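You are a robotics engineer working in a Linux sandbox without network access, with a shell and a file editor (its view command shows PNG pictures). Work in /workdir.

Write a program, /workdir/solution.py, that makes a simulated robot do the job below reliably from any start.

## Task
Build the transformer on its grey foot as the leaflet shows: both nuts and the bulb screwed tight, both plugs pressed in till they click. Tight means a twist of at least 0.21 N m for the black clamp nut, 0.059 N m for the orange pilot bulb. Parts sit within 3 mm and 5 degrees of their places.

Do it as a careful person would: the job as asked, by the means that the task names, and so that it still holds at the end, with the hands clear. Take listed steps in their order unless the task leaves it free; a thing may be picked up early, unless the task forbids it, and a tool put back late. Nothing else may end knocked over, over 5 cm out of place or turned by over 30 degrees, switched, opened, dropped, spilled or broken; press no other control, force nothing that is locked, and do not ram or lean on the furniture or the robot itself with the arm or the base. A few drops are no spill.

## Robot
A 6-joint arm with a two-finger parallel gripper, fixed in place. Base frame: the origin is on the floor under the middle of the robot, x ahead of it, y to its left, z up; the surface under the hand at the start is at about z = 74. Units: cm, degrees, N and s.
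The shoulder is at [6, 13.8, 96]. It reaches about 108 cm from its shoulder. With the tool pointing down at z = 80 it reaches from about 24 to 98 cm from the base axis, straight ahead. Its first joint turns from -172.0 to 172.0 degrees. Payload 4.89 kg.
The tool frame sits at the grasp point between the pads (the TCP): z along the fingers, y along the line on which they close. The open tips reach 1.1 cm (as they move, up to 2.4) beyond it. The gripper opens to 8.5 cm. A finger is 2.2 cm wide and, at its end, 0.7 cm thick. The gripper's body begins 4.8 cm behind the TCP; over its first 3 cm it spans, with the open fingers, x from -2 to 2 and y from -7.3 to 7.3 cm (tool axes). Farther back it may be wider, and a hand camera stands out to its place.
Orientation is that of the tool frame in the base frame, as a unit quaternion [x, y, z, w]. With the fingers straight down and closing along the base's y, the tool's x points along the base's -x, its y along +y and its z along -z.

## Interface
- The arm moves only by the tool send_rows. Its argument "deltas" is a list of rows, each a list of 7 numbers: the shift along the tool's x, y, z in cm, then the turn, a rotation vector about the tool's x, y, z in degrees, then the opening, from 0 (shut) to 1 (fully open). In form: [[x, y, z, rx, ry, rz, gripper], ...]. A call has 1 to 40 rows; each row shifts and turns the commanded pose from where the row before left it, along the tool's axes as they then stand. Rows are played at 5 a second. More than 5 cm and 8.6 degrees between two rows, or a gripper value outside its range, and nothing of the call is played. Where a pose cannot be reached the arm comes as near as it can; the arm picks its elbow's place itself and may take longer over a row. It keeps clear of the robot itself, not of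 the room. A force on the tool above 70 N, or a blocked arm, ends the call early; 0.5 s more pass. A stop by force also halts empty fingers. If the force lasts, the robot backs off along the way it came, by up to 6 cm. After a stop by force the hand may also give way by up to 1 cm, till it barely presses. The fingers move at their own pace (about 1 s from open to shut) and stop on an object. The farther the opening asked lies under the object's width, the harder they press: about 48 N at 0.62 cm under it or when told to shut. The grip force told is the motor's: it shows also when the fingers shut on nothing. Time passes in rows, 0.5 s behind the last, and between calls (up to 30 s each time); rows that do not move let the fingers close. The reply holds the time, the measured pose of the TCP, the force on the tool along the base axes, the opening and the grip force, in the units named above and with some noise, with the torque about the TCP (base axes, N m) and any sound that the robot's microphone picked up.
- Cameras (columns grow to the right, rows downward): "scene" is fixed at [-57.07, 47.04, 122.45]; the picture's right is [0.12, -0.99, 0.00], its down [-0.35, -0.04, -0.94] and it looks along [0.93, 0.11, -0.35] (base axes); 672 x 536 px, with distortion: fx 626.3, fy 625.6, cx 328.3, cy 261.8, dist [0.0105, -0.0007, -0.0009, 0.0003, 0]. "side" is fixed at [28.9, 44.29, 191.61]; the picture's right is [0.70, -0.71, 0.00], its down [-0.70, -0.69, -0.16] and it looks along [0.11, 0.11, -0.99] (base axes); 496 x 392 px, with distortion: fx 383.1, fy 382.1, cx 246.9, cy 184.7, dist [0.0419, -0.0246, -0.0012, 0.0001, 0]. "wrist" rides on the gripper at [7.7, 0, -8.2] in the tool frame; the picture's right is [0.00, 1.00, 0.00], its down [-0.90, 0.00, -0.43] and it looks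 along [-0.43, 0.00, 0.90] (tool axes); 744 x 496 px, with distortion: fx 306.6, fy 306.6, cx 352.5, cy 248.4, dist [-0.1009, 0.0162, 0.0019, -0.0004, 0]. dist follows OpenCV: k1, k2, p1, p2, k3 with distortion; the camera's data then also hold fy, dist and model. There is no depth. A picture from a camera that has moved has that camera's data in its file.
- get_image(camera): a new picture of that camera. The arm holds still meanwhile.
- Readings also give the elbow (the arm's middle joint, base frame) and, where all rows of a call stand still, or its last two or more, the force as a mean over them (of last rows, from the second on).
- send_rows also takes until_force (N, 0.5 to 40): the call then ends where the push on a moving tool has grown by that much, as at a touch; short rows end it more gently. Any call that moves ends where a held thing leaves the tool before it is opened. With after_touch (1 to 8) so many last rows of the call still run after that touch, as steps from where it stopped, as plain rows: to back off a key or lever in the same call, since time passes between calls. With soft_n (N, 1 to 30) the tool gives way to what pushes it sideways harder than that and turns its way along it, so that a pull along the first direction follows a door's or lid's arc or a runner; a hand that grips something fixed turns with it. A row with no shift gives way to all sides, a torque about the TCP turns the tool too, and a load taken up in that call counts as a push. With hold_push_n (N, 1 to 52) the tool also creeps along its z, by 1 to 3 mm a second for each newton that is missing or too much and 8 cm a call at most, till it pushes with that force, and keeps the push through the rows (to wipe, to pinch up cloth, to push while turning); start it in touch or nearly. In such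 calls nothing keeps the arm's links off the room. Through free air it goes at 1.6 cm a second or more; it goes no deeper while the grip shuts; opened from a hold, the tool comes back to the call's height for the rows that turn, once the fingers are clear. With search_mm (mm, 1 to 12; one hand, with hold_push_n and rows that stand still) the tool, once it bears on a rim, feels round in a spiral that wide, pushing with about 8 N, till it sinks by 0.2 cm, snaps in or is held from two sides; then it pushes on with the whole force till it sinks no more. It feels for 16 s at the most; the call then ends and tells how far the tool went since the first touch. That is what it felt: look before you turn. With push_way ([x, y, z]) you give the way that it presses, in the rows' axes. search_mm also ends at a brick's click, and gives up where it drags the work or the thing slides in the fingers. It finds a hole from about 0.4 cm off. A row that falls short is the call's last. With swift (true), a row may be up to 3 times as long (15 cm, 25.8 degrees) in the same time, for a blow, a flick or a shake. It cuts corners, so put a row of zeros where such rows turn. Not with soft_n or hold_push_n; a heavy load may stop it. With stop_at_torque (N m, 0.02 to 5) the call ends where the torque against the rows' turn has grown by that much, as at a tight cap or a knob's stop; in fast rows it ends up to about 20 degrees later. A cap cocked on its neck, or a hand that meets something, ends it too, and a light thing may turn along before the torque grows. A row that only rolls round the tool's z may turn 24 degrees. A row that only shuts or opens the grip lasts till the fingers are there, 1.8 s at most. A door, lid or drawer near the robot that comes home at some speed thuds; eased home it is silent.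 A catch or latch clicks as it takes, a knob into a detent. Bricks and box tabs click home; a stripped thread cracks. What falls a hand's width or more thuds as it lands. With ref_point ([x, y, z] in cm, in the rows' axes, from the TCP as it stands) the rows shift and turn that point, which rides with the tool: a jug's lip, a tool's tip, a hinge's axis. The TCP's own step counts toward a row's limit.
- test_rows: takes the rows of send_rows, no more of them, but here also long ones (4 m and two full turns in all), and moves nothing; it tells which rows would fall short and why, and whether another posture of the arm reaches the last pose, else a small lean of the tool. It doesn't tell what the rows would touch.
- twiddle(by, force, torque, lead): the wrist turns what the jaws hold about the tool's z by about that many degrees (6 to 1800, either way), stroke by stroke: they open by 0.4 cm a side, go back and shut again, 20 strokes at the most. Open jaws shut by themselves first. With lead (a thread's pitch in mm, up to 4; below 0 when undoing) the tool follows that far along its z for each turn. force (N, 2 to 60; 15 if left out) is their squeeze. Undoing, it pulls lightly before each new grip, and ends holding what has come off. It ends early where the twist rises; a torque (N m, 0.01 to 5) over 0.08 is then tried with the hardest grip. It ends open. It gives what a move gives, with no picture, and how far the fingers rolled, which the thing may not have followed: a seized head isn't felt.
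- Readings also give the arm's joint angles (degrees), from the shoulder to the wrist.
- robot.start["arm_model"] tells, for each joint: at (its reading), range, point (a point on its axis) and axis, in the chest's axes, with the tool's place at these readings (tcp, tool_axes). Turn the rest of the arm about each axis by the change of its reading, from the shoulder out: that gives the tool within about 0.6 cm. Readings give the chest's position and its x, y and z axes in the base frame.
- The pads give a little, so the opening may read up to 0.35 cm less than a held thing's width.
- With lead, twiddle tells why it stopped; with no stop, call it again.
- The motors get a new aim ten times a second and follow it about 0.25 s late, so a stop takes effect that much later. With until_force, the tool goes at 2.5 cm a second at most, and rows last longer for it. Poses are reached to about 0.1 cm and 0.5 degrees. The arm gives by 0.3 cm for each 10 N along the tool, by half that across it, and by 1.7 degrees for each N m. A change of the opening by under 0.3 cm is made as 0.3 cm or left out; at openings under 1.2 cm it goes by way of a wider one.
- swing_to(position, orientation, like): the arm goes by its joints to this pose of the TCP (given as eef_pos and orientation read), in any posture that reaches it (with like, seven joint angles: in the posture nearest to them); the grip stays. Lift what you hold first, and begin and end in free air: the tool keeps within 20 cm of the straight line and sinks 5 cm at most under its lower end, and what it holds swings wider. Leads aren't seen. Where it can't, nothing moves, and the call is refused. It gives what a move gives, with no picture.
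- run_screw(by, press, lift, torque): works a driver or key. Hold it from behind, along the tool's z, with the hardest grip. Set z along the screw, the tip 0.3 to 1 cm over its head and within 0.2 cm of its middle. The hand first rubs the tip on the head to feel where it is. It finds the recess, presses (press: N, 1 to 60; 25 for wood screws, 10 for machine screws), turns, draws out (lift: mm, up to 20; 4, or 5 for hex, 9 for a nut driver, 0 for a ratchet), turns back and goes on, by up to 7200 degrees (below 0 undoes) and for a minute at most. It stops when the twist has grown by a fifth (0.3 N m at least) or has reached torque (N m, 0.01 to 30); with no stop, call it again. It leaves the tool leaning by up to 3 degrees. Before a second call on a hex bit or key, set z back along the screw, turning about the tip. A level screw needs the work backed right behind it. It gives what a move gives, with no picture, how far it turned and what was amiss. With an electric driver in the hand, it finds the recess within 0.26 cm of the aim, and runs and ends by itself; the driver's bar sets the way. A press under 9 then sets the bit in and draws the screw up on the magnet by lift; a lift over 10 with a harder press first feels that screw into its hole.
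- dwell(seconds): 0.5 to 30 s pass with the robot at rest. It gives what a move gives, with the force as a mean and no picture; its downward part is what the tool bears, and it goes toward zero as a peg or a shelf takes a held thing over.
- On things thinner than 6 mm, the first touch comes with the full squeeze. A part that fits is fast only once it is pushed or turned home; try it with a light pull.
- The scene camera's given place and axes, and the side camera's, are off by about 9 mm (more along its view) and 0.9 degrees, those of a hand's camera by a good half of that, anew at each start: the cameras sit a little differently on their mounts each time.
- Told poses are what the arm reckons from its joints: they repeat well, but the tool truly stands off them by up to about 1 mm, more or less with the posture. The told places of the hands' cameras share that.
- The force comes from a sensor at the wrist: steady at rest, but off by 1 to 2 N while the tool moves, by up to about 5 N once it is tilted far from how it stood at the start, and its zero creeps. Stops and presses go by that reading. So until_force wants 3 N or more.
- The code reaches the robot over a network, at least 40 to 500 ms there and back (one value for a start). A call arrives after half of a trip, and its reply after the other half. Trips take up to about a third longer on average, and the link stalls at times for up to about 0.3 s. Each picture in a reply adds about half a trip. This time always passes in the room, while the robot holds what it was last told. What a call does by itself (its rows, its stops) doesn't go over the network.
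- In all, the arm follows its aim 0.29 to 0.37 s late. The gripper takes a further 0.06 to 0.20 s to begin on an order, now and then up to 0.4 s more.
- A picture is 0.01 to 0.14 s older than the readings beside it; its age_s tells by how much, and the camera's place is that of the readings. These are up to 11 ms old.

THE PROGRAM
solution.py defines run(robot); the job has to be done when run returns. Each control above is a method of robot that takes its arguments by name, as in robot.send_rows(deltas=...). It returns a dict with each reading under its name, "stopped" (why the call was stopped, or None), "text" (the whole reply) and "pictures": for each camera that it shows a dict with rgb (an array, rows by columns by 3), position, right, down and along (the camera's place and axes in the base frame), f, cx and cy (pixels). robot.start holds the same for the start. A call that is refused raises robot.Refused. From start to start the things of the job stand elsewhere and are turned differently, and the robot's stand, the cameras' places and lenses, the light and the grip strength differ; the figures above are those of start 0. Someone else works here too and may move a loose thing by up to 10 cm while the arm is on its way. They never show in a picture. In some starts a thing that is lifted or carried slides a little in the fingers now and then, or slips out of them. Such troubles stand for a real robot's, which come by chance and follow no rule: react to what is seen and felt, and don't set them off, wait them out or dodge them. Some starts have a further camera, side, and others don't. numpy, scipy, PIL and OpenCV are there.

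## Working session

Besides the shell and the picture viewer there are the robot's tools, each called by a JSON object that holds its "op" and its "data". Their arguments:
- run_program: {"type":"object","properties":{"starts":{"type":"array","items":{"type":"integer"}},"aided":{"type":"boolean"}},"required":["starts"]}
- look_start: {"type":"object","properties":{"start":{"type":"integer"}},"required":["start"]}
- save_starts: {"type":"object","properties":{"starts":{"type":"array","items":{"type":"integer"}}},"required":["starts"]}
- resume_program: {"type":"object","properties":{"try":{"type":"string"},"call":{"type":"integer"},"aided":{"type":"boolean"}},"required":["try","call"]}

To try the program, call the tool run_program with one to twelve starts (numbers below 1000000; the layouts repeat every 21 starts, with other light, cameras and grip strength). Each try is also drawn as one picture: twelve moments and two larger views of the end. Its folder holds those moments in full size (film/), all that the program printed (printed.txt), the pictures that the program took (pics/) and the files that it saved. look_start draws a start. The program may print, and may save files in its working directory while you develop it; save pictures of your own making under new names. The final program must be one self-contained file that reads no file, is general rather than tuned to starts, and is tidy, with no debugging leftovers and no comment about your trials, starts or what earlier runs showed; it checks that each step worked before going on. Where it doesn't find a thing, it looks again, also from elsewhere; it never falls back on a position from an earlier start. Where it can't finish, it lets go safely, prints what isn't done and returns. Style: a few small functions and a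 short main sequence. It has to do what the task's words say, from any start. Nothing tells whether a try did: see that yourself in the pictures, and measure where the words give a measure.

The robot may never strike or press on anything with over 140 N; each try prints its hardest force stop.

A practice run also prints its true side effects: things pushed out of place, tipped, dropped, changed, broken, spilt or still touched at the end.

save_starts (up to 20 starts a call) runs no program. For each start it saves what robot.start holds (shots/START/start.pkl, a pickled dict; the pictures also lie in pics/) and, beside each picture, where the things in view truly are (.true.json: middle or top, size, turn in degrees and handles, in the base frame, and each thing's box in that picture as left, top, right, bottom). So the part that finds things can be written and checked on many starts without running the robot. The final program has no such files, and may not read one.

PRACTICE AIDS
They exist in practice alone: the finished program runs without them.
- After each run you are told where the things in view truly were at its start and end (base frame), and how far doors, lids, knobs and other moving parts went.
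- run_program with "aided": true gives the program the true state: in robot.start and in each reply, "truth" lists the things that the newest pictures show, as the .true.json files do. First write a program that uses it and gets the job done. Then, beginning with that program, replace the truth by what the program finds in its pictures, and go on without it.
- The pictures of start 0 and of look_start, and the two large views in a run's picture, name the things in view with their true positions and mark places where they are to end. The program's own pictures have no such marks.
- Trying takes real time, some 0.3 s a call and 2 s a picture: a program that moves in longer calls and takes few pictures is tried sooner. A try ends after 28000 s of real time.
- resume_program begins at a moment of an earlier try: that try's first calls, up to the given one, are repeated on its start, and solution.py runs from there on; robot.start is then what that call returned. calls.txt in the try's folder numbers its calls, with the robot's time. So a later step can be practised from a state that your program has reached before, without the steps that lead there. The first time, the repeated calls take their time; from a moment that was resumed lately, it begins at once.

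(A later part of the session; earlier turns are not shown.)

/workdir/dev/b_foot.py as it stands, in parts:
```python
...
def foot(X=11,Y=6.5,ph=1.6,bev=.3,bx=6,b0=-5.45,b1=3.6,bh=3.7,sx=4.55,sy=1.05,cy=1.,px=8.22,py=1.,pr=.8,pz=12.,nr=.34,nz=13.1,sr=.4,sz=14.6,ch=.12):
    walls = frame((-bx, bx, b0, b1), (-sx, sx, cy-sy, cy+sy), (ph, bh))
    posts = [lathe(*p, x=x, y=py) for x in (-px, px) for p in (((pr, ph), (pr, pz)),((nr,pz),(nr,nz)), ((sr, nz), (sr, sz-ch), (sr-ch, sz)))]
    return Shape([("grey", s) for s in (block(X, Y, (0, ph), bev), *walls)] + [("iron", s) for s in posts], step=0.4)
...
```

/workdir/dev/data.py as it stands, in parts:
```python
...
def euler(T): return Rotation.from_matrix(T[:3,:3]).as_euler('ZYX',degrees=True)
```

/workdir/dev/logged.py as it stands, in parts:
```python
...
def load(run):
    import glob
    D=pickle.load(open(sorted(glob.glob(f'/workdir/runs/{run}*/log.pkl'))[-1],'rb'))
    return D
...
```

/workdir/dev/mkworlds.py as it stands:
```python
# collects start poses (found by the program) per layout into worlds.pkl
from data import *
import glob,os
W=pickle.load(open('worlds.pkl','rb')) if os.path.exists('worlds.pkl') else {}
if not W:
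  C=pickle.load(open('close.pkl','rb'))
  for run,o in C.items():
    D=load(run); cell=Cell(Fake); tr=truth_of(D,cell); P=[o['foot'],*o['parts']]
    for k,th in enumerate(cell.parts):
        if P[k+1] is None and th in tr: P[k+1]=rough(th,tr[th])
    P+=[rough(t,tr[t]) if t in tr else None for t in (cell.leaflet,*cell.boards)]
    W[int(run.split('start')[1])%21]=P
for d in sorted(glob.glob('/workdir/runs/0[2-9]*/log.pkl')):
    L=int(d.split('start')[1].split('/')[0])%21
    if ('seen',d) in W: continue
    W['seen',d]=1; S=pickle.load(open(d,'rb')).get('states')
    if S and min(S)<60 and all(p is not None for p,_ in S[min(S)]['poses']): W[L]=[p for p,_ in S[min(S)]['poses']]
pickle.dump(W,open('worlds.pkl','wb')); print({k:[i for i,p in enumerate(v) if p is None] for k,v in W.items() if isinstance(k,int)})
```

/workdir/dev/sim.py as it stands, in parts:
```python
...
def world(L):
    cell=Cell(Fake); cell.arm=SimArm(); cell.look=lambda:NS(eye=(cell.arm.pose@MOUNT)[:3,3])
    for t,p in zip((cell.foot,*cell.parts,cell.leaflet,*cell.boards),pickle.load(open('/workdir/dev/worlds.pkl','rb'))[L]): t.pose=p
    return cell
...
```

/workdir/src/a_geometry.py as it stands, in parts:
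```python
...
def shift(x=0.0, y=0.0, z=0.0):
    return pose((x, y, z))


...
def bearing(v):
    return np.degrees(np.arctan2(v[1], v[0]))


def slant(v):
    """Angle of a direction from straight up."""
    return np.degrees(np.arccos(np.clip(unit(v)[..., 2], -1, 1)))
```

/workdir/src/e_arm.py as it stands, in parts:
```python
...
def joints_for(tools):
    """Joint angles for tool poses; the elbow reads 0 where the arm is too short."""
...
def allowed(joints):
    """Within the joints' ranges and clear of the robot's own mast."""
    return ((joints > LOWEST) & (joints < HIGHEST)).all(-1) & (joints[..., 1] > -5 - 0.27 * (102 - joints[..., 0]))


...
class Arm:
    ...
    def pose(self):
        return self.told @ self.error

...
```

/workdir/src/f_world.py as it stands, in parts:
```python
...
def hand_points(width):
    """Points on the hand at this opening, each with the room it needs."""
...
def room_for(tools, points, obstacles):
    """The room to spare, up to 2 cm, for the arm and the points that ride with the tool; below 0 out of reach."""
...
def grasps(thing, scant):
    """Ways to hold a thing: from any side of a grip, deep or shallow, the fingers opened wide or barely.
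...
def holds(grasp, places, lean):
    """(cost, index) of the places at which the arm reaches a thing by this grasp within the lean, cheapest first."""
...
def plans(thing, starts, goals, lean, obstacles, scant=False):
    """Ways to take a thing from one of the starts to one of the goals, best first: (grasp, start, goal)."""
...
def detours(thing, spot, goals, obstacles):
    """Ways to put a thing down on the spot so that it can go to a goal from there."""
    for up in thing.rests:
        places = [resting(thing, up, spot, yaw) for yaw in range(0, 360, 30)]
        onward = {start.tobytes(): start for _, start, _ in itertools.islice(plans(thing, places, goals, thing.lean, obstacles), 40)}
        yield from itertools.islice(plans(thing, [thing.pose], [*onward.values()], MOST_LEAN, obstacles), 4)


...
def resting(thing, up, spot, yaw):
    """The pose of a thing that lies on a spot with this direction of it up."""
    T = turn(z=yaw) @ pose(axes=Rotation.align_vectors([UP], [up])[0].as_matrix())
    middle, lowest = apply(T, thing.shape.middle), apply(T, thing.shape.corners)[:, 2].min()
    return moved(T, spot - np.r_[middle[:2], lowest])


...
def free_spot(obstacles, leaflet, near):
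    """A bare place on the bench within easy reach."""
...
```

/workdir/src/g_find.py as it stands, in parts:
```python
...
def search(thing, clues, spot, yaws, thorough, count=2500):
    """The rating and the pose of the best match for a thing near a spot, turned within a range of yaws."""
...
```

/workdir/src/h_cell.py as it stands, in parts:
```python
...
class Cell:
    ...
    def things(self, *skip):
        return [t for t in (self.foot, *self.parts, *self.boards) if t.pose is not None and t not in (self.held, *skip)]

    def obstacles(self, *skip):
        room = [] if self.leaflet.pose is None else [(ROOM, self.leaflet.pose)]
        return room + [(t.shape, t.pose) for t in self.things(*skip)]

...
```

```bash
cd /workdir/dev && export OMP_NUM_THREADS=1 && python mkworlds.py && cat > t.py <<'E'
from sim import *
import collections
D=load('030_start19'); cell=world(19)
S=D['states'][540]
for t,(p,b) in zip((cell.foot,*cell.parts,cell.leaflet,*cell.boards),S['poses']): t.pose,t.built=p,b
th=cell.parts[8]; obs=cell.obstacles(th); names=['room']+[t.name for t in cell.things(th)]
print(th.pose, 'foot',euler(cell.foot.pose), 'board',cell.boards[1].pose[:3,3],euler(cell.boards[1].pose), 'leaflet',euler(cell.leaflet.pose))
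spot=free_spot(obs,cell.leaflet.pose,th.pose[:3,3]); print(spot)
def culprit(tools,pts):
    q=joints_for(tools)
    if not allowed(q).all() or q[:,2].min()<BENT: return 'reach'
    r=[room_for(tools,pts,[o]).min() for o in obs]; b=room_for(tools,pts,[]).min()
    return 'ok' if min(r)>=0 else 'bench' if b<0 else names[np.argmin(r)]
for nm,goals in (('seat',[th.base.pose@th.seat]),('stands',[cell.boards[1].pose@T for T in th.stands])):
    A=np.array([g@t for g in goals for t in th.twins]); cnt=collections.defaultdict(collections.Counter)
    for g in grasps(th,False):
        for c,i in holds(g,A,MOST_LEAN):
            tool=A[i]@g.pose; cnt[int(slant(-tool[:3,2])//7.4*7.5),g.width][culprit(np.array([tool@shift(z=-k) for k in (0,2,5)]),hand_points(g.opening))]+=1
    print(nm,*[f'\n {a} {dict(c)}' for a,c in sorted(cnt.items()) if a[0]>20])
E
python t.py
```

```text
{1: [], 17: [], 3: [], 5: [], 9: [], 11: [], 13: [], 16: [], 18: [], 0: [], 2: [], 4: [], 6: [], 7: [], 8: [], 10: [], 12: [], 14: [], 15: [], 19: [], 20: []}
[[ -0.49  -0.    -0.87   6.08]
 [  0.87  -0.01  -0.49 -59.38]
 [ -0.    -1.     0.    74.92]
 [  0.     0.     0.     1.  ]] foot [-135.06   -0.01   -0.01] board [ 30.13 -72.6   73.97] [-126.94    0.08    0.  ] leaflet [-135.08   -0.05   -0.2 ]
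[  5.89 -59.46  74.36]
seat 
 (22, 1.8) {'yoke': 66, 'nut': 68, 'bar': 10} 
 (22, 3.6) {'ok': 60, 'blue coil': 12, 'bar': 28, 'nut': 8} 
 (30, 1.8) {'nut': 72, 'yoke': 68, 'bar': 4} 
 (30, 3.6) {'ok': 52, 'blue coil': 20, 'yoke': 24, 'nut': 4, 'bar': 8} 
 (37, 1.8) {'nut': 60, 'yoke': 72, 'foot': 12} 
 (37, 3.6) {'ok': 32, 'blue coil': 12, 'yoke': 36} 
 (45, 1.8) {'nut': 52, 'yoke': 60, 'bar': 8, 'foot': 20, 'blue coil': 4} 
 (45, 3.6) {'ok': 26, 'blue coil': 10, 'yoke': 34, 'bar': 2} 
 (52, 1.8) {'foot': 50, 'yoke': 48, 'nut': 22, 'bar': 14, 'blue coil': 8, 'core': 2} 
 (52, 3.6) {'ok': 24, 'blue coil': 12, 'reach': 36} 
 (60, 1.8) {'foot': 60, 'yoke': 40, 'core': 6, 'nut': 26, 'blue coil': 10, 'bar': 2} 
 (60, 3.6) {'ok': 24, 'blue coil': 12, 'reach': 16} 
 (67, 1.8) {'foot': 68, 'yoke': 32, 'core': 24, 'blue coil': 14, 'red coil': 4, 'bar': 2} 
 (67, 3.6) {'ok': 22, 'blue coil': 14}
stands 
 (22, 1.8) {'ok': 288} 
 (22, 3.6) {'ok': 288} 
 (30, 1.8) {'ok': 288} 
 (30, 3.6) {'ok': 216, 'reach': 72} 
 (37, 1.8) {'ok': 288} 
 (37, 3.6) {'reach': 72, 'ok': 144} 
 (45, 1.8) {'ok': 272, 'room': 16} 
 (45, 3.6) {'reach': 24, 'ok': 144} 
 (52, 1.8) {'board': 24, 'holder': 16, 'room': 72, 'ok': 176} 
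 (52, 3.6) {'board': 24, 'ok': 120} 
 (60, 1.8) {'board': 8, 'holder': 4, 'room': 20, 'ok': 108, 'reach': 20} 
 (60, 3.6) {'board': 4, 'reach': 40, 'ok': 36} 
 (67, 1.8) {'room': 36, 'ok': 28, 'bench': 32, 'reach': 36, 'holder': 12} 
 (67, 3.6) {'reach': 40}
```

```bash
cd /workdir/dev && export OMP_NUM_THREADS=1; cat >> t.py <<'E'
for sp in (spot,np.r_[spot[:2],74]):
    A=np.array([resting(th,th.rests[0],sp,yaw)@t for yaw in range(0,360,30) for t in th.twins]); cnt=collections.defaultdict(collections.Counter)
    for g in grasps(th,False):
        if g.width<3 or g.pose[2,3]<1.3: continue
        for c,i in holds(g,A,MOST_LEAN):
            tool=A[i]@g.pose; cnt[int(slant(-tool[:3,2])//7.4*7.5),g.width][culprit(np.array([tool@shift(z=-k) for k in (0,2,5)]),hand_points(g.opening))]+=1
    print('spot',*[f'\n {a} {dict(c)}' for a,c in sorted(cnt.items()) if a[0]>20])
seats=[th.base.pose@th.seat]; stands=[cell.boards[1].pose@T for T in th.stands]
t=time.time(); L=list(itertools.islice(plans(th,[th.pose],seats,th.lean,obs),10)); print(len(L),time.time()-t)
t=time.time(); L=list(itertools.islice(plans(th,[th.pose],stands,MOST_LEAN,obs),10)); print(len(L),time.time()-t)
t=time.time(); L=list(itertools.islice(detours(th,spot,seats+stands,obs),10)); print(len(L),time.time()-t)
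for g,s,e in L[:3]: print(g.pose[:3,3],g.pose[:3,2],e[:3,3],e[:3,2])
E
python t.py | tail -24
```

```text
 (45, 3.6) {'reach': 24, 'ok': 144} 
 (52, 1.8) {'board': 24, 'holder': 16, 'room': 72, 'ok': 176} 
 (52, 3.6) {'board': 24, 'ok': 120} 
 (60, 1.8) {'board': 8, 'holder': 4, 'room': 20, 'ok': 108, 'reach': 20} 
 (60, 3.6) {'board': 4, 'reach': 40, 'ok': 36} 
 (67, 1.8) {'room': 36, 'ok': 28, 'bench': 32, 'reach': 36, 'holder': 12} 
 (67, 3.6) {'reach': 40}
spot 
 (22, 3.6) {'ok': 240} 
 (30, 3.6) {'ok': 120} 
 (37, 3.6) {'ok': 200} 
 (45, 3.6) {'ok': 184, 'board': 36} 
 (52, 3.6) {'ok': 100, 'room': 20} 
 (60, 3.6) {'board': 36, 'reach': 8, 'ok': 44, 'room': 8}
spot 
 (22, 3.6) {'ok': 80} 
 (30, 3.6) {'ok': 80} 
 (37, 3.6) {'ok': 160} 
 (45, 3.6) {'ok': 140, 'board': 36} 
 (52, 3.6) {'ok': 60, 'room': 12} 
 (60, 3.6) {'board': 24, 'room': 8, 'ok': 16}
0 0.2130594253540039
0 0.20717358589172363
0 4.111498832702637
```

```bash
cd /workdir/dev && export OMP_NUM_THREADS=1 && sed -i '/^for nm,goals/,$d' t.py && cat >> t.py <<'E'
seats=[th.base.pose@th.seat]; stands=[cell.boards[1].pose@T for T in th.stands]
A=np.array([resting(th,th.rests[0],spot,yaw)@t for yaw in range(0,360,30) for t in th.twins]); B=np.array([g@t for g in seats+stands for t in th.twins])
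cnt=collections.Counter()
for g in grasps(th,False):
    a=[(i,culprit(np.array([A[i]@g.pose@shift(z=-k) for k in (0,2,5)]),hand_points(g.opening))) for c,i in holds(g,A,MOST_LEAN)]
    b=[(i,culprit(np.array([B[i]@g.pose@shift(z=-k) for k in (0,2,5)]),hand_points(g.opening))) for c,i in holds(g,B,62)]
    if a and b: cnt[g.width,int(slant(-g.pose[:3,2])),tuple(sorted({x[1] for x in a})),tuple(sorted({x[1] for x in b}))]+=1
for k,v in sorted(cnt.items()): print(k,v)
L=list(itertools.islice(plans(th,list(A[::2]),seats+stands,th.lean,obs),10)); print(len(L))
for g,s,e in L[:10]: print(g.pose[:3,3],g.pose[:3,2],bearing(s[:3,2]),e[:3,3],e[:3,2])
for g,s,e in L[:3]: print(len(list(itertools.islice(plans(th,[th.pose],[s],MOST_LEAN,obs),4))))
E
python t.py | tail -44
```

```text
[[ -0.49  -0.    -0.87   6.08]
 [  0.87  -0.01  -0.49 -59.38]
 [ -0.    -1.     0.    74.92]
 [  0.     0.     0.     1.  ]] foot [-135.06   -0.01   -0.01] board [ 30.13 -72.6   73.97] [-126.94    0.08    0.  ] leaflet [-135.08   -0.05   -0.2 ]
[  5.89 -59.46  74.36]
(3.6, 29, ('board', 'ok', 'reach'), ('ok', 'reach')) 8
(3.6, 29, ('board', 'ok', 'room'), ('blue coil', 'ok', 'reach')) 2
(3.6, 29, ('board', 'ok', 'room'), ('ok', 'reach')) 2
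(3.6, 29, ('ok', 'room'), ('blue coil', 'ok', 'reach')) 2
(3.6, 29, ('ok', 'room'), ('ok', 'reach')) 2
(3.6, 37, ('ok', 'room'), ('blue coil', 'ok', 'reach')) 6
(3.6, 37, ('ok', 'room'), ('ok', 'reach')) 14
(3.6, 44, ('board', 'ok'), ('bar', 'ok')) 2
(3.6, 44, ('board', 'ok'), ('ok', 'yoke')) 18
(3.6, 45, ('ok',), ('blue coil', 'ok')) 6
(3.6, 45, ('ok',), ('ok',)) 14
(3.6, 52, ('ok',), ('blue coil', 'board')) 4
(3.6, 52, ('ok',), ('blue coil', 'ok')) 4
(3.6, 52, ('ok',), ('board', 'ok')) 4
(3.6, 52, ('ok',), ('ok',)) 8
(3.6, 52, ('ok',), ('ok', 'reach')) 20
(3.6, 59, ('ok',), ('ok', 'reach')) 20
(3.6, 60, ('ok',), ('blue coil',)) 8
(3.6, 60, ('ok',), ('ok',)) 12
10
[0.   1.39 2.71] [ 0.   -0.61 -0.79] -30.00000000000001 [ 52.54 -44.89  79.61] [ 0. -0.  1.]
[ 0.   -1.39  2.71] [ 0.    0.61 -0.79] -30.00000000000001 [ 52.54 -44.89  79.61] [ 0. -0.  1.]
[0.   1.39 2.71] [ 0.   -0.61 -0.79] -3.508354649267438e-15 [ 52.54 -44.89  79.61] [ 0. -0.  1.]
[ 0.   -1.39  2.71] [ 0.    0.61 -0.79] -3.508354649267438e-15 [ 52.54 -44.89  79.61] [ 0. -0.  1.]
[0.   1.39 2.71] [ 0.   -0.61 -0.79] -60.00000000000001 [ 52.54 -44.89  79.61] [ 0. -0.  1.]
[ 0.   -1.39  2.71] [ 0.    0.61 -0.79] -60.00000000000001 [ 52.54 -44.89  79.61] [ 0. -0.  1.]
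[0.   1.14 2.88] [ 0.   -0.5  -0.87] 29.999999999999993 [ 52.54 -44.89  79.61] [ 0. -0.  1.]
[ 0.   -1.14  2.88] [ 0.    0.5  -0.87] 29.999999999999993 [ 52.54 -44.89  79.61] [ 0. -0.  1.]
[0.   1.39 2.71] [ 0.   -0.61 -0.79] 29.999999999999993 [ 52.54 -44.89  79.61] [ 0. -0.  1.]
[ 0.   -1.39  2.71] [ 0.    0.61 -0.79] 29.999999999999993 [ 52.54 -44.89  79.61] [ 0. -0.  1.]
0
0
0
```

```bash
cd /workdir && awk '/^== yoke/{f=1} f' runs/030_start32/log.txt | grep -E '^(take|   held|      base|down|sits|   slid|   felt|!|==|follow)|until_force=[47]' | tr -s ' ' | cut -c1-150; echo; awk '/^== yoke/{f=1} /^== bar/{f=0} f' runs/030_start5/log.txt | grep -E '^(take|   held|      base|down|sits|   slid|   felt|!|==)|until_force=[47]' | tr -s ' ' | cut -c1-150
```

```text
== yoke 174 t=507
take yoke shift [0.03 0.13] [0.81 0.86] lean 1.0 grasp [ 0. 0. -1.7] [ 0. -1. 0.] [0. 0. 1.] 3.6 core
 held [-0. -0.07 -0.01] [-0.04 -0.29 -0.31] 0.67
 base [ 0.01 -0.02 -0. ] [-0. 0.01 0.21] 0.6
 slid? 0.63 0.61
 held [0. 0. 0.] [ 0. 0.03 -0.02] 0.63
 base [ 0.01 -0. -0. ] [0. 0. 0.26] 0.84
 #191 429s 5 until_force=7 p=36.87 57.89 86.30 F=0.1 -0.1 -1.8 M=0.00 0.01 0.03 w=2.0/44 stopped in row 5: touch 
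down to -0.11
sits yoke [ 0.14 0.13 -0.07] [-0.19 0.09 -0.11] 0.92
! Trouble: the yoke does not sit in its place.
sits yoke [ 0.12 0.11 -0. ] [1.93 0.29 0.16] 0.9
take yoke shift [0.19 1.41] [0.82 0.77] lean 2.0 grasp [-0. 0. 1.3] [0. 1. 0.] [ 0. 0. -1.] 3.6 core
 slid? 0.6 0.68
 held [-0.05 -0.07 -0.02] [-0.1 0.17 -0.17] 0.6
 base [-0. 0. 0.] [ 0. -0. -0.04] 0.72
 slid? 0.55 0.72
 held [-0.05 0. 0.04] [ 0.07 -0.45 -0.15] 0.72
 base [-0. -0. -0.] [ 0. 0. -0.16] 0.78
 #226 484s 20 until_force=4 p=36.29 57.44 86.06 F=0.6 -0.4 -1.6 M=0.06 0.06 0.02 w=2.0/44 stopped in row 16: touch 
 felt [ 0.03 0. -0.04]
 #229 489s 5 until_force=7 p=36.98 57.74 86.02 F=-0.1 -0.4 -2.2 M=0.08 0.00 0.02 w=2.0/44 stopped in row 5: touch 
down to -0.04
sits yoke [ 0.09 0.16 -0.05] [-0.48 0.09 -0.25] 0.91
! Trouble: the yoke does not sit in its place.
sits yoke [0.23 0.1 0.23] [ 0.01 -0.41 -0.22] 0.79
take yoke shift [0.01 0.32] [0.9 0.85] lean 0.0 grasp [-0. 0. 1.3] [0. 1. 0.] [ 0. 0. -1.] 3.6 core
 slid? 0.41 0.63
 held [-0.09 -0.07 -0.02] [-0.07 -0.08 -0.23] 0.63
 base [ 0. -0.01 -0. ] [ 0. 0. -0.12] 0.57
 #278 574s 21 until_force=4 p=36.27 57.58 86.01 F=0.6 -0.5 -2.4 M=0.08 0.06 0.03 w=2.0/44 stopped in row 15: touch 
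 felt [ 0.06 0. -0.08]
 held [-0. -0.01 -0. ] [-0.01 -0.02 -0. ] 0.76
 base [0. 0. 0.] [ 0. -0. 0.15] 0.72
 #283 579s 5 until_force=7 p=36.83 57.95 86.03 F=0.5 -0.8 -1.8 M=0.16 0.05 0.01 w=2.0/44 stopped in row 5: touch 
down to 0.02
sits yoke [-0.04 0.11 -0.12] [-0.08 0.32 -0.37] 0.9
== saddle 288 t=663
take saddle shift [0.11 1.48] [0.84 0.88] lean 22.0 grasp [-0. 0. 3.02] [0. 1. 0.] [ 0. 0. -1.] 4.8 yoke
 slid? 0.59 0.75
 held [ 0.16 -0.01 -0.1 ] [ 0.04 3.87 -0.06] 0.75
 base [-0.01 0.02 0. ] [ 0. -0.01 -0. ] 0.91
 #303 616s 21 until_force=4 p=37.63 58.21 88.82 F=0.0 -0.2 0.1 M=0.03 0.00 0.02 w=3.2/11 stopped in row 12: touch 
 felt [-0.24 -0. 0.37]
 held [-0. 0. -0.01] [ 0.04 -0.15 -0.05] 0.7
 base [-0. 0.01 0. ] [-0. -0.01 0.08] 0.82
 #308 622s 9 until_force=7 p=37.07 57.64 87.99 F=0.2 -0.1 0.7 M=-0.01 0.01 0.03 w=3.24/13 stopped in row 8: touch 
down to -0.04
sits saddle [ 0.19 0.18 -0.04] [-0.03 0.25 -0.46] 0.84
! Trouble: the saddle does not sit in its place.
sits saddle [0.17 0.14 0.05] [ 0.13 0.16 -0.34] 0.81
take saddle shift [0.05 0.95] [0.85 0.82] lean 9.0 grasp [0.16 0. 1.91] [ 0. -1. 0.] [-0.13 0. -0.99] 4.8 yoke
 slid? 0.38 0.67
 held [ 0.12 -0.03 -0.16] [ 0.04 2.77 -0.13] 0.67
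 base [0.04 0.02 0. ] [-0.01 -0. 0.73] 0.52
 #341 672s 20 until_force=4 p=37.59 58.16 87.65 F=-0.4 0.4 0.4 M=-0.09 -0.07 0.02 w=3.2/12 stopped in row 12: touch 
 felt [-0.26 -0. 0.37]
 held [-0. -0.01 -0. ] [ 0.05 -0.12 -0.09] 0.68
 base [0.04 0.02 0. ] [-0.01 -0. 1.41] 0.5
 #346 678s 9 until_force=7 p=37.13 57.53 86.87 F=0.3 0.1 0.0 M=-0.01 0.01 0.04 w=3.2/12 stopped in row 9: touch 
down to 0.03
sits saddle [ 0.16 0.2 -0.06] [0.1 0.25 1.82] 0.79
! Trouble: the saddle does not sit in its place.
sits saddle [0.26 0.13 0.12] [-1.76 -0.04 1.57] 0.55
take saddle shift [0.04 3.33] [0.78 0.9 ] lean 4.0 grasp [-0. 0. 2.32] [0. 1. 0.] [ 0. 0. -1.] 4.8 yoke
 slid? 0.5 0.69
 held [ 0.5 0.01 -0.51] [0.03 5.86 0. ] 0.69
 base [ 0.02 0. -0. ] [-0. 0. 0.4] 0.72
 #395 761s 20 until_force=4 p=36.24 58.04 88.13 F=-0.4 0.2 0.5 M=-0.04 -0.04 0.02 w=3.2/13 stopped in row 7: touch 
 felt [-0.52 0. 0.74]
 held [-0. 0.01 0. ] [ 0.04 -0.03 -0.02] 0.69
 base [ 0.01 -0.01 -0. ] [ 0. 0. -0.1] 0.61
 #400 768s 9 until_force=7 p=37.16 57.73 87.35 F=-0.9 -0.3 0.5 M=0.02 -0.10 0.02 w=3.2/13 stopped in row 9: touch 
down to 0.03
sits saddle [ 0.11 0.3 -0.06] [0.47 0.34 2.35] 0.82
! Trouble: the saddle does not sit in its place.
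! GAVE UP saddle
== end 409 t=817

== yoke 226 t=568
take yoke shift [0.02 0.14] [0.87 0.78] lean 10.0 grasp [ 0. 0. -1.7] [0. 1. 0.] [0. 0. 1.] 3.6 core
 held [-0. 0.02 -0.01] [ 0.03 -0.06 -0.05] 0.88
 base [ 0. -0.02 -0. ] [ 0. -0.01 0.37] 0.5
 held [0. 0. 0.] [-0.01 0. 0.03] 0.78
 base [-0. -0. -0.] [-0. -0. -0.16] 0.54
 #243 506s 5 until_force=7 p=70.95 18.28 86.25 F=0.1 0.5 -2.0 M=-0.04 -0.04 -0.01 w=2.0/39 stopped in row 5: touch 
down to -0.03
sits yoke [-0.05 -0.04 -0.02] [0.06 0.43 0.14] 0.95
== saddle 248 t=599
take saddle shift [0.06 1.32] [0.72 0.51] lean 17.0 grasp [-0. 0. 3.02] [0. 1. 0.] [ 0. 0. -1.] 4.8 yoke
 slid? 0.32 0.63
 held [ 0.14 -0.02 -0.3 ] [ 0.04 7.06 -0.11] 0.63
 base [-0.01 -0.02 0. ] [-0. -0. -0.08] 0.82
 #263 548s 21 until_force=4 p=71.43 17.88 88.68 F=-0.4 0.2 0.2 M=-0.02 -0.10 0.01 w=3.16/9 stopped in row 12: touch 
 felt [-0.23 -0. 0.34]
 slid? 0.55 0.7
 held [ 0. -0.01 0. ] [ 0.02 -0.04 -0.07] 0.55
 base [-0.01 -0.01 0. ] [-0. -0. 0.04] 0.69
 #268 554s 9 until_force=7 p=70.73 17.80 87.85 F=0.1 0.0 0.7 M=-0.02 -0.06 -0.01 w=3.12/10 stopped in row 9: touch 
down to -0.03
sits saddle [-0.22 0.02 0.02] [-1.28 0.64 -0.54] 0.93
! Trouble: the saddle does not sit in its place.
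sits saddle [-0.22 0.04 -0.02] [-2.96 -0.09 -0.67] 0.85
take saddle shift [0.05 0.58] [0.88 0.74] lean 3.0 grasp [-0. 0. 1.92] [0. 1. 0.] [ 0. 0. -1.] 4.8 yoke
 slid? 0.48 0.65
 held [-0.04 0.01 -0.08] [ 0.01 3.62 -0.01] 0.65
 base [-0.03 0. 0. ] [ 0. -0. -0.67] 0.77
 #301 601s 21 until_force=4 p=70.26 18.28 87.73 F=-1.1 -0.2 0.9 M=0.01 -0.18 -0.01 w=3.2/11 stopped in row 13: touch 
 felt [-0.18 0. 0.25]
 slid? 0.64 0.74
 held [-0. 0.01 -0. ] [ 0.01 -0.16 -0.01] 0.64
 base [-0.03 -0.02 -0. ] [ 0. -0. -0.66] 0.66
 #306 608s 9 until_force=7 p=70.77 17.91 86.85 F=0.1 0.2 1.3 M=-0.04 -0.03 0.01 w=3.2/11 stopped in row 9: touch 
down to -0.09
sits saddle [-0.25 0.01 -0.03] [-1.39 0.33 -1.65] 0.92
! Trouble: the saddle does not sit in its place.
sits saddle [-0.3 0.05 0.03] [-0.6 0.31 -1.36] 0.78
take saddle shift [0.01 0.39] [0.93 0.85] lean 2.0 grasp [-0. 0. 2.32] [0. 1. 0.] [ 0. 0. -1.] 4.8 yoke
 held [-0.02 0.01 -0.01] [ 0.01 0.12 -0.01] 0.7
 base [-0.02 -0.01 0. ] [-0. -0. -0.06] 0.81
 held [ 0. 0. -0.] [0.01 0.01 0. ] 0.71
 base [-0.01 -0.01 0. ] [-0. -0. 0.] 0.77
 #357 685s 9 until_force=7 p=70.82 18.12 87.19 F=0.1 0.7 1.3 M=-0.05 -0.06 0.02 w=3.2/12 stopped in row 9: touch 
down to 0.0
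sits saddle [-0.13 0.04 0.04] [-1.08 1.02 -1.14] 0.91
```

```bash
cd /workdir/dev && cat > t.py <<'E'
import glob,re,numpy as np
np.set_printoptions(precision=2,suppress=True,sign=' ',floatmode='fixed')
num=lambda l:np.array([float(x) for x in re.findall(r'-?\d+\.\d*',l)])
for d in sorted(glob.glob('/workdir/runs/02[6-9]*/log.txt')+glob.glob('/workdir/runs/03*/log.txt')):
    L=[l for l in open(d) if not l.startswith('  #')]; name=None
    for i,l in enumerate(L):
        if l.startswith('take'): name=l.split(' shift')[0][5:]; lean=re.search(r'lean (\d+)',l)[1]
        if l.startswith('   slid'):
            a,b=map(float,l.split()[1:3])
            if b>a+.15:
                h=num(L[i+1]); f=next((num(x) for x in L[i+2:i+4] if 'felt' in x),np.zeros(3))
                s=next((x for x in L[i:] if x.startswith(('sits','!','take'))),''); dn=next((x for x in L[i:] if x.startswith(('down','!'))),'')
                print(d[14:26].split('/')[0].ljust(12),name.ljust(9),lean.rjust(2),a,b,h[[0,2,4]],f[2].round(2),'->',(h[:3]+f)[[0,2]],dn[8:14].strip(),num(s)[:2] if s.startswith('sits') else s[:20].strip())
E
python t.py
```

```text
026_start6   saddle    20 0.48 0.87 [-0.35  0.49 -0.59] -0.31 -> [-0.14  0.18] 0.05 [-0.14 -0.03]
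026_start6   plug      44 0.58 0.89 [-0.01  0.11  3.03] -0.05 -> [ 0.00  0.06] 0.44 [ 0.03 -0.15]
026_start6   bulb      23 0.56 0.82 [-0.15  0.17 -0.90] -0.12 -> [-0.08  0.05] 0.1 [-0.01  0.03]
026_start7   bulb      26 0.62 0.79 [ 0.32  0.06  8.53] 0.33 -> [ 0.05  0.39] 0.96 take core shift [0.0
026_start7   saddle     3 0.51 0.72 [-0.04  0.03  1.52] 0.13 -> [-0.13  0.16] -0.03 [-0.14 -0.00]
026_start7   bulb       7 0.35 0.9 [-0.19  0.44 -0.82] -0.3 -> [ 0.00  0.14] 0.08 [-0.04 -0.07]
026_start8   saddle    11 0.53 0.8 [-0.06  0.14  0.37] 0.02 -> [-0.08  0.16] -0.06 [-0.02  0.11]
027_start10  blue coil  0 0.39 0.88 [ 0.13  0.27  2.73] 0.01 -> [ 0.13  0.28] 0.02 [ 0.01  0.07]
027_start10  saddle     6 0.48 0.68 [-0.48  0.53 -4.14] -0.27 -> [-0.29  0.26] -0.0 [-0.18 -0.05]
027_start10  saddle     7 0.63 0.8 [ 0.05 -0.12  0.70] 0.17 -> [-0.07  0.05] 0.01 [-0.11 -0.01]
027_start12  plug      68 0.46 0.85 [ 0.01  0.20  2.17] 0.15 -> [-0.08  0.35] 0.24 [-0.08 -0.03]
027_start12  holder    45 0.38 0.86 [ 0.13  0.34  7.83] -0.04 -> [ 0.12  0.30] 0.83 [-0.02 -0.15]
027_start2   saddle     2 0.49 0.7 [-0.01  0.02  2.85] -0.06 -> [ 0.03 -0.04] 0.09 [ 0.02  0.06]
027_start2   holder    26 0.32 0.82 [ 0.16  0.11  0.85] 0.23 -> [ 0.10  0.34] 0.23 [ 0.12 -0.08]
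027_start9   bulb      28 0.45 0.63 [-0.09 -0.04 -0.08] -0.04 -> [-0.06 -0.08] 0.01 take core shift [0.0
027_start9   blue coil  0 0.44 0.78 [ 0.02  0.23  0.38] -0.03 -> [ 0.04  0.20] 0.05 [ 0.03 -0.01]
027_start9   saddle    14 0.36 0.61 [-0.03  0.04  1.95] -0.08 -> [ 0.02 -0.04] -0.01 [ 0.01  0.14]
029_start10  blue coil  0 0.3 0.81 [-0.01  0.74  0.58] 0.07 -> [-0.06  0.81] 0.0 [ 0.06  0.04]
029_start10  red coil   0 0.27 0.92 [-0.39  0.63 -7.78] -0.04 -> [-0.36  0.59] -0.01 [ 0.08  0.03]
029_start10  yoke       1 0.61 0.78 [ 0.00  0.21  0.05] 0.07 -> [-0.05  0.28] 0.0 [ 0.03 -0.02]
029_start10  saddle     2 0.11 0.7 [-0.07  0.40  1.10] -0.0 -> [-0.07  0.40] -0.04 [-0.16 -0.01]
029_start14  saddle     1 0.43 0.81 [-0.03  0.13  1.81] 0.01 -> [-0.03  0.14] -0.0 [-0.08  0.02]
029_start15  blue coil  0 0.46 0.87 [-0.14  0.20 -3.13] -0.05 -> [-0.11  0.15] 0.04 [ 0.10  0.10]
029_start15  holder    45 0.62 0.88 [-0.08  0.30  2.90] -0.08 -> [-0.07  0.22] 0.48 [-0.01 -0.04]
029_start16  bulb       7 0.39 0.8 [-0.28  0.18 -0.40] -0.35 -> [-0.04 -0.17] 0.14 [-0.03 -0.06]
030_start0   bulb      58 0.63 0.81 [-0.05  0.16 -0.55] -0.05 -> [-0.02  0.11] 0.04 take core shift [0.0
030_start1   saddle     4 0.45 0.71 [ 0.01  0.05  1.80] 0.16 -> [-0.09  0.21] -0.06 [ 0.10 -0.07]
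030_start1   bulb       0 0.16 0.73 [-0.10  0.48 -0.31] -0.2 -> [ 0.03  0.28] 0.15 [-0.04  0.04]
030_start17  saddle     2 0.33 0.8 [ 0.05  0.38  0.99] 0.21 -> [-0.09  0.59] 0.03 [ 0.00 -0.08]
030_start20  bulb       0 0.31 0.74 [-0.12 -0.07 -0.90] -0.13 -> [-0.03 -0.20] 0.11 [-0.06  0.05]
030_start3   blue coil  0 0.35 0.87 [-0.04  0.71 -0.18] -0.04 -> [-0.02  0.67] 0.02 [ 0.02 -0.09]
030_start3   saddle    18 0.54 0.78 [-0.03  0.03  2.07] 0.08 -> [-0.09  0.11] -0.04 [ 0.00 -0.12]
030_start32  yoke       2 0.55 0.72 [-0.05  0.04 -0.45] -0.04 -> [-0.02  0.00] -0.04 [ 0.09  0.16]
030_start32  yoke       0 0.41 0.63 [-0.09 -0.02 -0.08] -0.08 -> [-0.03 -0.10] 0.02 [-0.04  0.11]
030_start32  saddle    22 0.59 0.75 [ 0.16 -0.10  3.87] 0.37 -> [-0.08  0.27] -0.04 [ 0.19  0.18]
030_start32  saddle     9 0.38 0.67 [ 0.12 -0.16  2.77] 0.37 -> [-0.14  0.21] 0.03 [ 0.16  0.20]
030_start32  saddle     4 0.5 0.69 [ 0.50 -0.51  5.86] 0.74 -> [-0.02  0.23] 0.03 [ 0.11  0.30]
030_start5   bulb      51 0.59 0.85 [-0.25  0.31  0.14] -0.14 -> [-0.18  0.17] 0.77 take core shift [0.0
030_start5   saddle    17 0.32 0.63 [ 0.14 -0.30  7.06] 0.34 -> [-0.09  0.04] -0.03 [-0.22  0.02]
030_start5   saddle     3 0.48 0.65 [-0.04 -0.08  3.62] 0.25 -> [-0.22  0.17] -0.09 [-0.25  0.01]
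```

```bash
cd /workdir && grep -E '^(sits|   held|      base|found)' runs/030_start32/log.txt | head -22 | cut -c1-160; for d in runs/029* runs/030*; do echo "$d $(grep -E '^sits (core|yoke|bar)' $d/log.txt | sed 's/sits //; s/\] \[.*\]/]/' | tr -s ' ' | tr '\n' ' ' | cut -c1-110) held-y: $(grep '^   held' $d/log.txt | sed 's/.*held \[ *//' | awk '{s+=$2; n++} END {printf "%.3f", s/n*2}')"; done
```

```text
found foot [35.9 57.4 81.4]; core [ 6.9 45.1 78.9]; blue coil [-9.7 39.2 77.3]; red coil [63.5 63.8 77.6]; yoke [26.6 37.  75.1]; saddle [16.3 53.9 75.3]; bar [
   held [ 0.   -0.04 -0.02] [ 0.05 -0.09  0.3 ] 0.74
      base [ 0.01 -0.    0.  ] [-0.01 -0.02 -0.03] 0.72
   held [-0. -0. -0.] [ 0.03 -0.   -0.02] 0.74
      base [0.03 0.02 0.  ] [ 0.01 -0.02 -0.07] 0.74
sits core [0.03 0.05 0.  ] [-0.07 -0.41  0.25] 0.84
   held [-0.05 -0.08  0.01] [ 0.11  0.27 -0.01] 0.76
      base [ 0.   -0.01  0.  ] [ 0.01  0.   -0.12] 0.85
   held [ 0.   -0.01 -0.  ] [ 0.08  0.06 -0.02] 0.74
      base [-0.    0.02  0.  ] [ 0.01 -0.01 -0.02] 0.89
sits blue coil [ 0.03  0.09 -0.05] [0.01 0.29 0.28] 0.88
   held [ 0.   -0.06  0.03] [-0.25 -0.14  0.1 ] 0.81
      base [-0. -0.  0.] [-0.    0.   -0.23] 0.81
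   held [0. 0. 0.] [-0.02  0.08 -0.02] 0.8
      base [-0.01 -0.    0.  ] [-0.    0.   -0.37] 0.64
sits red coil [ 0.06  0.05 -0.02] [ 0.36  0.28 -0.28] 0.82
   held [-0.   -0.07 -0.01] [-0.04 -0.29 -0.31] 0.67
      base [ 0.01 -0.02 -0.  ] [-0.    0.01  0.21] 0.6
   held [0. 0. 0.] [ 0.    0.03 -0.02] 0.63
      base [ 0.01 -0.   -0.  ] [0.   0.   0.26] 0.84
sits yoke [ 0.14  0.13 -0.07] [-0.19  0.09 -0.11] 0.92
sits yoke [ 0.12  0.11 -0.  ] [1.93 0.29 0.16] 0.9
runs/029_start10 core [ 0.08 0.01 -0.08] 0.68 yoke [ 0.03 -0.02 -0.08] 0.87 bar [ 0.03 -0.07 -0.05] 0.91  held-y: -0.030
runs/029_start14 core [ 0.01 0.04 -0.02] 0.73 yoke [ 0.04 0.02 -0.04] 0.92 bar [ 0.02 -0.04 0.02] 0.94  held-y: 0.002
runs/029_start15 core [ 0. 0.06 -0.02] 0.74 yoke [ 0.05 0.02 -0.05] 0.94 bar [0.06 0.06 0.04] 0.94  held-y: 0.003
runs/029_start16 core [0.03 0.04 0.01] 0.84 yoke [-0.02 0.01 -0.08] 0.92 bar [-0.01 0.02 0.03] 0.9  held-y: 0.024
runs/030_start0 core [-0.05 0.02 -0.1 ] 0.84 yoke [-0.09 0.06 -0.14] 0.96 bar [ 0.03 0.03 -0.13] 0.8  held-y: 0.011
runs/030_start1 core [ 0.03 0. -0.03] 0.77 yoke [ 0.03 -0.08 -0.08] 0.91 bar [ 0.05 0.02 -0.04] 0.86  held-y: 0.035
runs/030_start17 core [-0.01 -0.01 0.01] 0.84 yoke [ 0.03 -0.08 -0.04] 0.95 bar [-0.07 -0.02 0. ] 0.94  held-y: 0.030
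runs/030_start19 core [ 0.04 0.03 -0.03] 0.8 yoke [-0.04 0.09 -0.04] 0.89 bar [ 0.03 0.01 -0.01] 0.85  held-y: 0.002
runs/030_start20 core [ 0.01 0.03 -0.01] 0.73 yoke [ 0. -0.02 -0.05] 0.84 bar [ 0.02 0. -0.03] 0.82  held-y: -0.013
runs/030_start3 core [ 0. -0.05 -0.03] 0.85 yoke [ 0.03 -0.06 -0.01] 0.83 bar [-0.06 0.01 -0.01] 0.94  held-y: 0.003
runs/030_start32 core [0.03 0.05 0. ] 0.84 yoke [ 0.14 0.13 -0.07] 0.92 yoke [ 0.12 0.11 -0. ] 0.9 yoke [ 0.09 0.16 -0.05] 0.91 held-y: -0.049
runs/030_start5 core [-0.01 -0.04 -0.02] 0.76 yoke [-0.05 -0.04 -0.02] 0.95 bar [ 0.05 -0.03 0.16] 0.86  held-y: 0.011
```

```bash
cd /workdir && awk '/^== holder/{f=1} /^== bulb/{f=0} f' runs/030_start3/log.txt | grep -E '^(take|   held|      base|down|sear|rock|sits|   slid|   felt|!|==|follow)|until_force=[47]|hold_push' | tr -s ' ' | sed 's/stopped in row//; s/hold_push_n=12//; s/ref_point=[^]]*]//; s/the tool went since the first touch//' | cut -c1-190; echo; awk '/^== holder/{f=1} /^== bulb/{f=0} f' runs/030_start0/log.txt | grep -E '^(take|   held|      base|down|sear|rock|sits|   slid|   felt|!|==|follow)|until_force=[47]|hold_push' | tr -s ' ' | sed 's/stopped in row//; s/hold_push_n=12//; s/ref_point=[^]]*]//; s/the tool went since the first touch//' | cut -c1-190
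```

```text
== holder 342 t=790
take holder shift [0.01 0.5 ] [0.92 0.9 ] lean 33.0 grasp [ 0. 2.68 -0.29] [1. 0. 0.] [ 0. -0.83 0.56] 4.2 None
take holder shift [0.01 1.24] [0.86 0.83] lean 52.0 grasp [0. 1.39 2.71] [1. 0. 0.] [ 0. -0.61 -0.79] 5.2 red coil
 held [ 0.03 -0. 0.02] [ 0.08 -0.1 -0.07] 0.88
 base [-0.04 -0.01 0.01] [-0.01 0. 0.01] 0.87
 held [ 0. -0. 0.01] [-0.02 0.12 0.03] 0.75
 base [-0.02 -0.01 0.01] [ 0. 0. -0.03] 0.87
 #374 770s 9 until_force=7 p=40.83 62.86 83.45 F=0.6 2.3 3.8 M=-0.22 -0.04 0.05 w=3.6/43  7: touch 
down to 0.47
 #375 788s 3  search_mm=3 p=40.67 63.06 83.37 F=1.2 2.7 8.6 M=-0.47 0.00 0.12 w=3.6/43 {'': [-0.15, 0.2, -0.09]}
searched to 0.38
 #376 792s 16   p=40.70 63.05 83.32 F=2.7 -1.9 12.5 M=-0.55 0.02 0.22 w=3.6/43 
rocked to 0.34
 held [-0. -0. -0.] [ 0.03 -0.11 -0.03] 0.91
 base [-0.04 0. 0.01] [-0. -0.01 2.19] 0.83
 held [0. 0. 0.] [-0.08 0.08 0.06] 0.74
 base [-0.05 0.02 0.01] [-0.01 0. -0.26] 0.93
 #382 799s 9 until_force=7 p=40.68 63.09 83.47 F=0.4 2.6 2.8 M=-0.29 0.00 0.10 w=3.6/43  7: touch 
down to 0.5
 #383 817s 3  search_mm=4 p=40.66 62.96 83.34 F=1.1 2.3 8.5 M=-0.46 -0.08 0.26 w=3.6/43 {'': [0.0, -0.13, -0.1]}
searched to 0.36
 #384 821s 16   p=40.67 63.07 83.31 F=5.8 -4.1 12.3 M=-0.53 -0.01 0.29 w=3.6/43 
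rocked to 0.34
 held [-0. 0. 0.] [ 0.1 -0.05 -0.07] 0.84
 base [ 0.01 0.05 -0.01] [ 0.01 0.01 -0.34] 0.93
 held [ 0. 0. -0.] [-0.06 0.06 0.05] 0.79
 base [-0.01 0.02 -0. ] [ 0.01 0.01 -0.41] 0.9
 #390 828s 9 until_force=7 p=40.74 63.12 83.48 F=0.2 2.6 2.7 M=-0.31 -0.02 0.16 w=3.6/43  7: touch 
down to 0.5
 #391 836s 3  search_mm=5 p=40.89 63.07 83.37 F=-0.2 2.1 8.3 M=-0.22 -0.04 -0.07 w=3.6/43  3: it sank and bears again, or is held from two sides {'': [0.13, -0.04, -0.11]}
searched to 0.42
 #392 841s 16   p=40.87 63.15 83.28 F=-2.0 0.8 13.7 M=-0.34 0.19 -0.03 w=3.6/43 
rocked to 0.35
! Trouble: the holder does not go in.
take holder shift [0.02 0.51] [0.83 0.82] lean 53.0 grasp [ 0. -1.57 2.95] [-1. 0. 0.] [ 0. 0.61 -0.79] 5.2 red coil
 held [0.01 0.01 0. ] [ 0.05 -0.07 -0.05] 0.9
 base [ 0.04 -0.04 -0.01] [ 0.01 -0. 0.26] 0.88
 held [ 0. 0. -0.] [ 0.02 0.09 -0.01] 0.8
 base [ 0.02 -0.03 -0. ] [ 0.01 -0. 0.37] 0.92
 #430 919s 9 until_force=7 p=40.93 63.13 83.70 F=0.3 2.0 3.5 M=-0.18 -0.10 0.02 w=3.6/43  7: touch 
down to 0.46
 #431 937s 3  search_mm=3 p=40.93 63.40 83.58 F=0.5 1.6 8.8 M=-0.38 -0.07 0.08 w=3.6/44 {'': [0.02, 0.27, -0.13]}
searched to 0.33
 #432 941s 16   p=40.97 63.35 83.53 F=1.0 -0.4 12.1 M=-0.47 0.03 0.27 w=3.6/44 
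rocked to 0.29
sits holder [ 0.2 -0.2 1.15] [4.8 0.57 1.92] 0.91
! Trouble: the holder does not sit in its place.
sits holder [ 0.18 -0.19 1.14] [5.46 0.33 1.15] 0.94
take holder shift [0.01 0.11] [0.96 0.92] lean 5.0 grasp [ 0. -0. 2.78] [-1. 0. 0.] [ 0. 0. -1.] 5.2 red coil
 held [ 0.03 -0.01 0.02] [ 0.05 -0.02 -0.03] 0.86
 base [-0.05 0.01 -0. ] [ 0.01 0.01 -0.72] 0.71
 held [-0.01 0. -0. ] [-0.06 -0.1 0.02] 0.82
 base [-0.04 0.01 0. ] [ 0.01 0. -0.56] 0.81
 #489 1023s 9 until_force=7 p=39.36 62.41 83.55 F=0.7 1.4 2.5 M=-0.13 0.10 0.02 w=3.6/43  7: touch 
down to 0.51
 #490 1031s 3  search_mm=3 p=39.59 62.25 83.54 F=0.4 0.0 8.1 M=-0.15 0.14 -0.14 w=3.6/43  3: it sank and bears again, or is held from two sides {'': [0.23, -0.18, 0.01]}
searched to 0.5
 #491 1035s 16   p=39.58 62.32 83.42 F=-2.5 0.8 10.7 M=-0.09 0.09 -0.10 w=3.6/43 
rocked to 0.38
 held [-0.01 0. -0. ] [-0.01 -0.14 -0.01] 0.85
 base [ 0.04 -0. 0. ] [ 0.01 -0. 0.5 ] 0.14
 held [ 0.01 -0. 0. ] [0.01 0.16 0.01] 0.82
 base [ 0.05 -0.03 -0. ] [-0. -0.01 0.85] 0.4
 #497 1042s 9 until_force=7 p=39.38 62.46 83.91 F=0.4 1.2 1.4 M=-0.15 0.06 -0.02 w=3.6/42  5: touch 
down to 0.89
 #498 1047s 3  search_mm=4 p=39.46 62.30 83.19 F=-0.1 0.5 8.4 M=-0.11 0.06 -0.10 w=3.6/43  3: it sank and bears again, or is held from two sides {'': [0.1, -0.16, -0.7]}
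searched to 0.17
sits holder [-0.02 -0.08 0.54] [-0.09 -0.57 0.8 ] 0.92
sits holder [ 0.03 -0.08 -0.03] [-0.22 0.08 0.74] 0.9

== holder 319 t=702
take holder shift [0.03 0.23] [0.93 0.82] lean 38.0 grasp [0. 2.05 2.47] [1. 0. 0.] [ 0. -0.79 -0.61] 5.2 red coil
 held [0.04 0.01 0.03] [-0.04 -0.1 0.06] 0.85
 base [ 0.02 -0.02 0.01] [-0.02 0. 0.23] 0.92
 held [ 0.01 -0.01 0.01] [ 0.02 -0.03 -0.03] 0.82
 base [ 0.03 -0. 0.02] [-0.03 0. -0.06] 0.93
 #336 701s 9 until_force=7 p=39.71 50.51 83.22 F=0.3 1.0 3.3 M=-0.26 0.11 -0.08 w=3.6/47  7: touch 
down to 0.56
 #337 719s 3  search_mm=3 p=39.60 50.34 83.04 F=1.3 0.9 8.2 M=-0.19 0.06 0.00 w=3.6/48 {'': [-0.1, -0.17, -0.12]}
searched to 0.45
 #338 723s 16   p=39.72 50.39 82.64 F=0.6 1.0 12.6 M=-0.17 0.04 0.07 w=3.6/48 
rocked to 0.05
sits holder [ 0.01 -0.14 0.57] [ 5.17 -1.29 -3.97] 0.56
! Trouble: the holder does not sit in its place.
sits holder [-0.05 -0.16 1.01] [ 6.01 -0.3 -0.87] 0.83
take holder shift [0.03 0.21] [0.89 0.9 ] lean 5.0 grasp [ 0. -0. 2.48] [-1. 0. 0.] [ 0. 0. -1.] 5.2 red coil
 held [-0.01 0.02 -0. ] [ 0.11 -0.2 -0.03] 0.85
 base [ 0.02 -0.04 -0. ] [-0.01 0. -0.04] 0.72
 held [-0. 0. -0.] [ 0. -0.03 -0. ] 0.84
 base [ 0.03 -0.06 -0. ] [-0. 0. -0.58] 0.84
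 #379 791s 9 until_force=7 p=41.51 51.66 83.26 F=-0.6 -0.6 1.9 M=0.02 0.04 -0.01 w=3.6/48  6: touch 
down to 0.54
 #380 800s 3  search_mm=3 p=41.34 51.43 82.80 F=-1.1 -0.6 6.8 M=-0.04 0.08 0.00 w=3.6/48  3: it sank and bears again, or is held from two sides {'': [-0.16, -0.23, -0.39]}
searched to 0.08
sits holder [ 0.06 -0.15 0.53] [1.22 0.26 0.06] 0.94
sits holder [ 0.04 -0.07 -0.12] [-0.39 0.05 -0.12] 0.94
```

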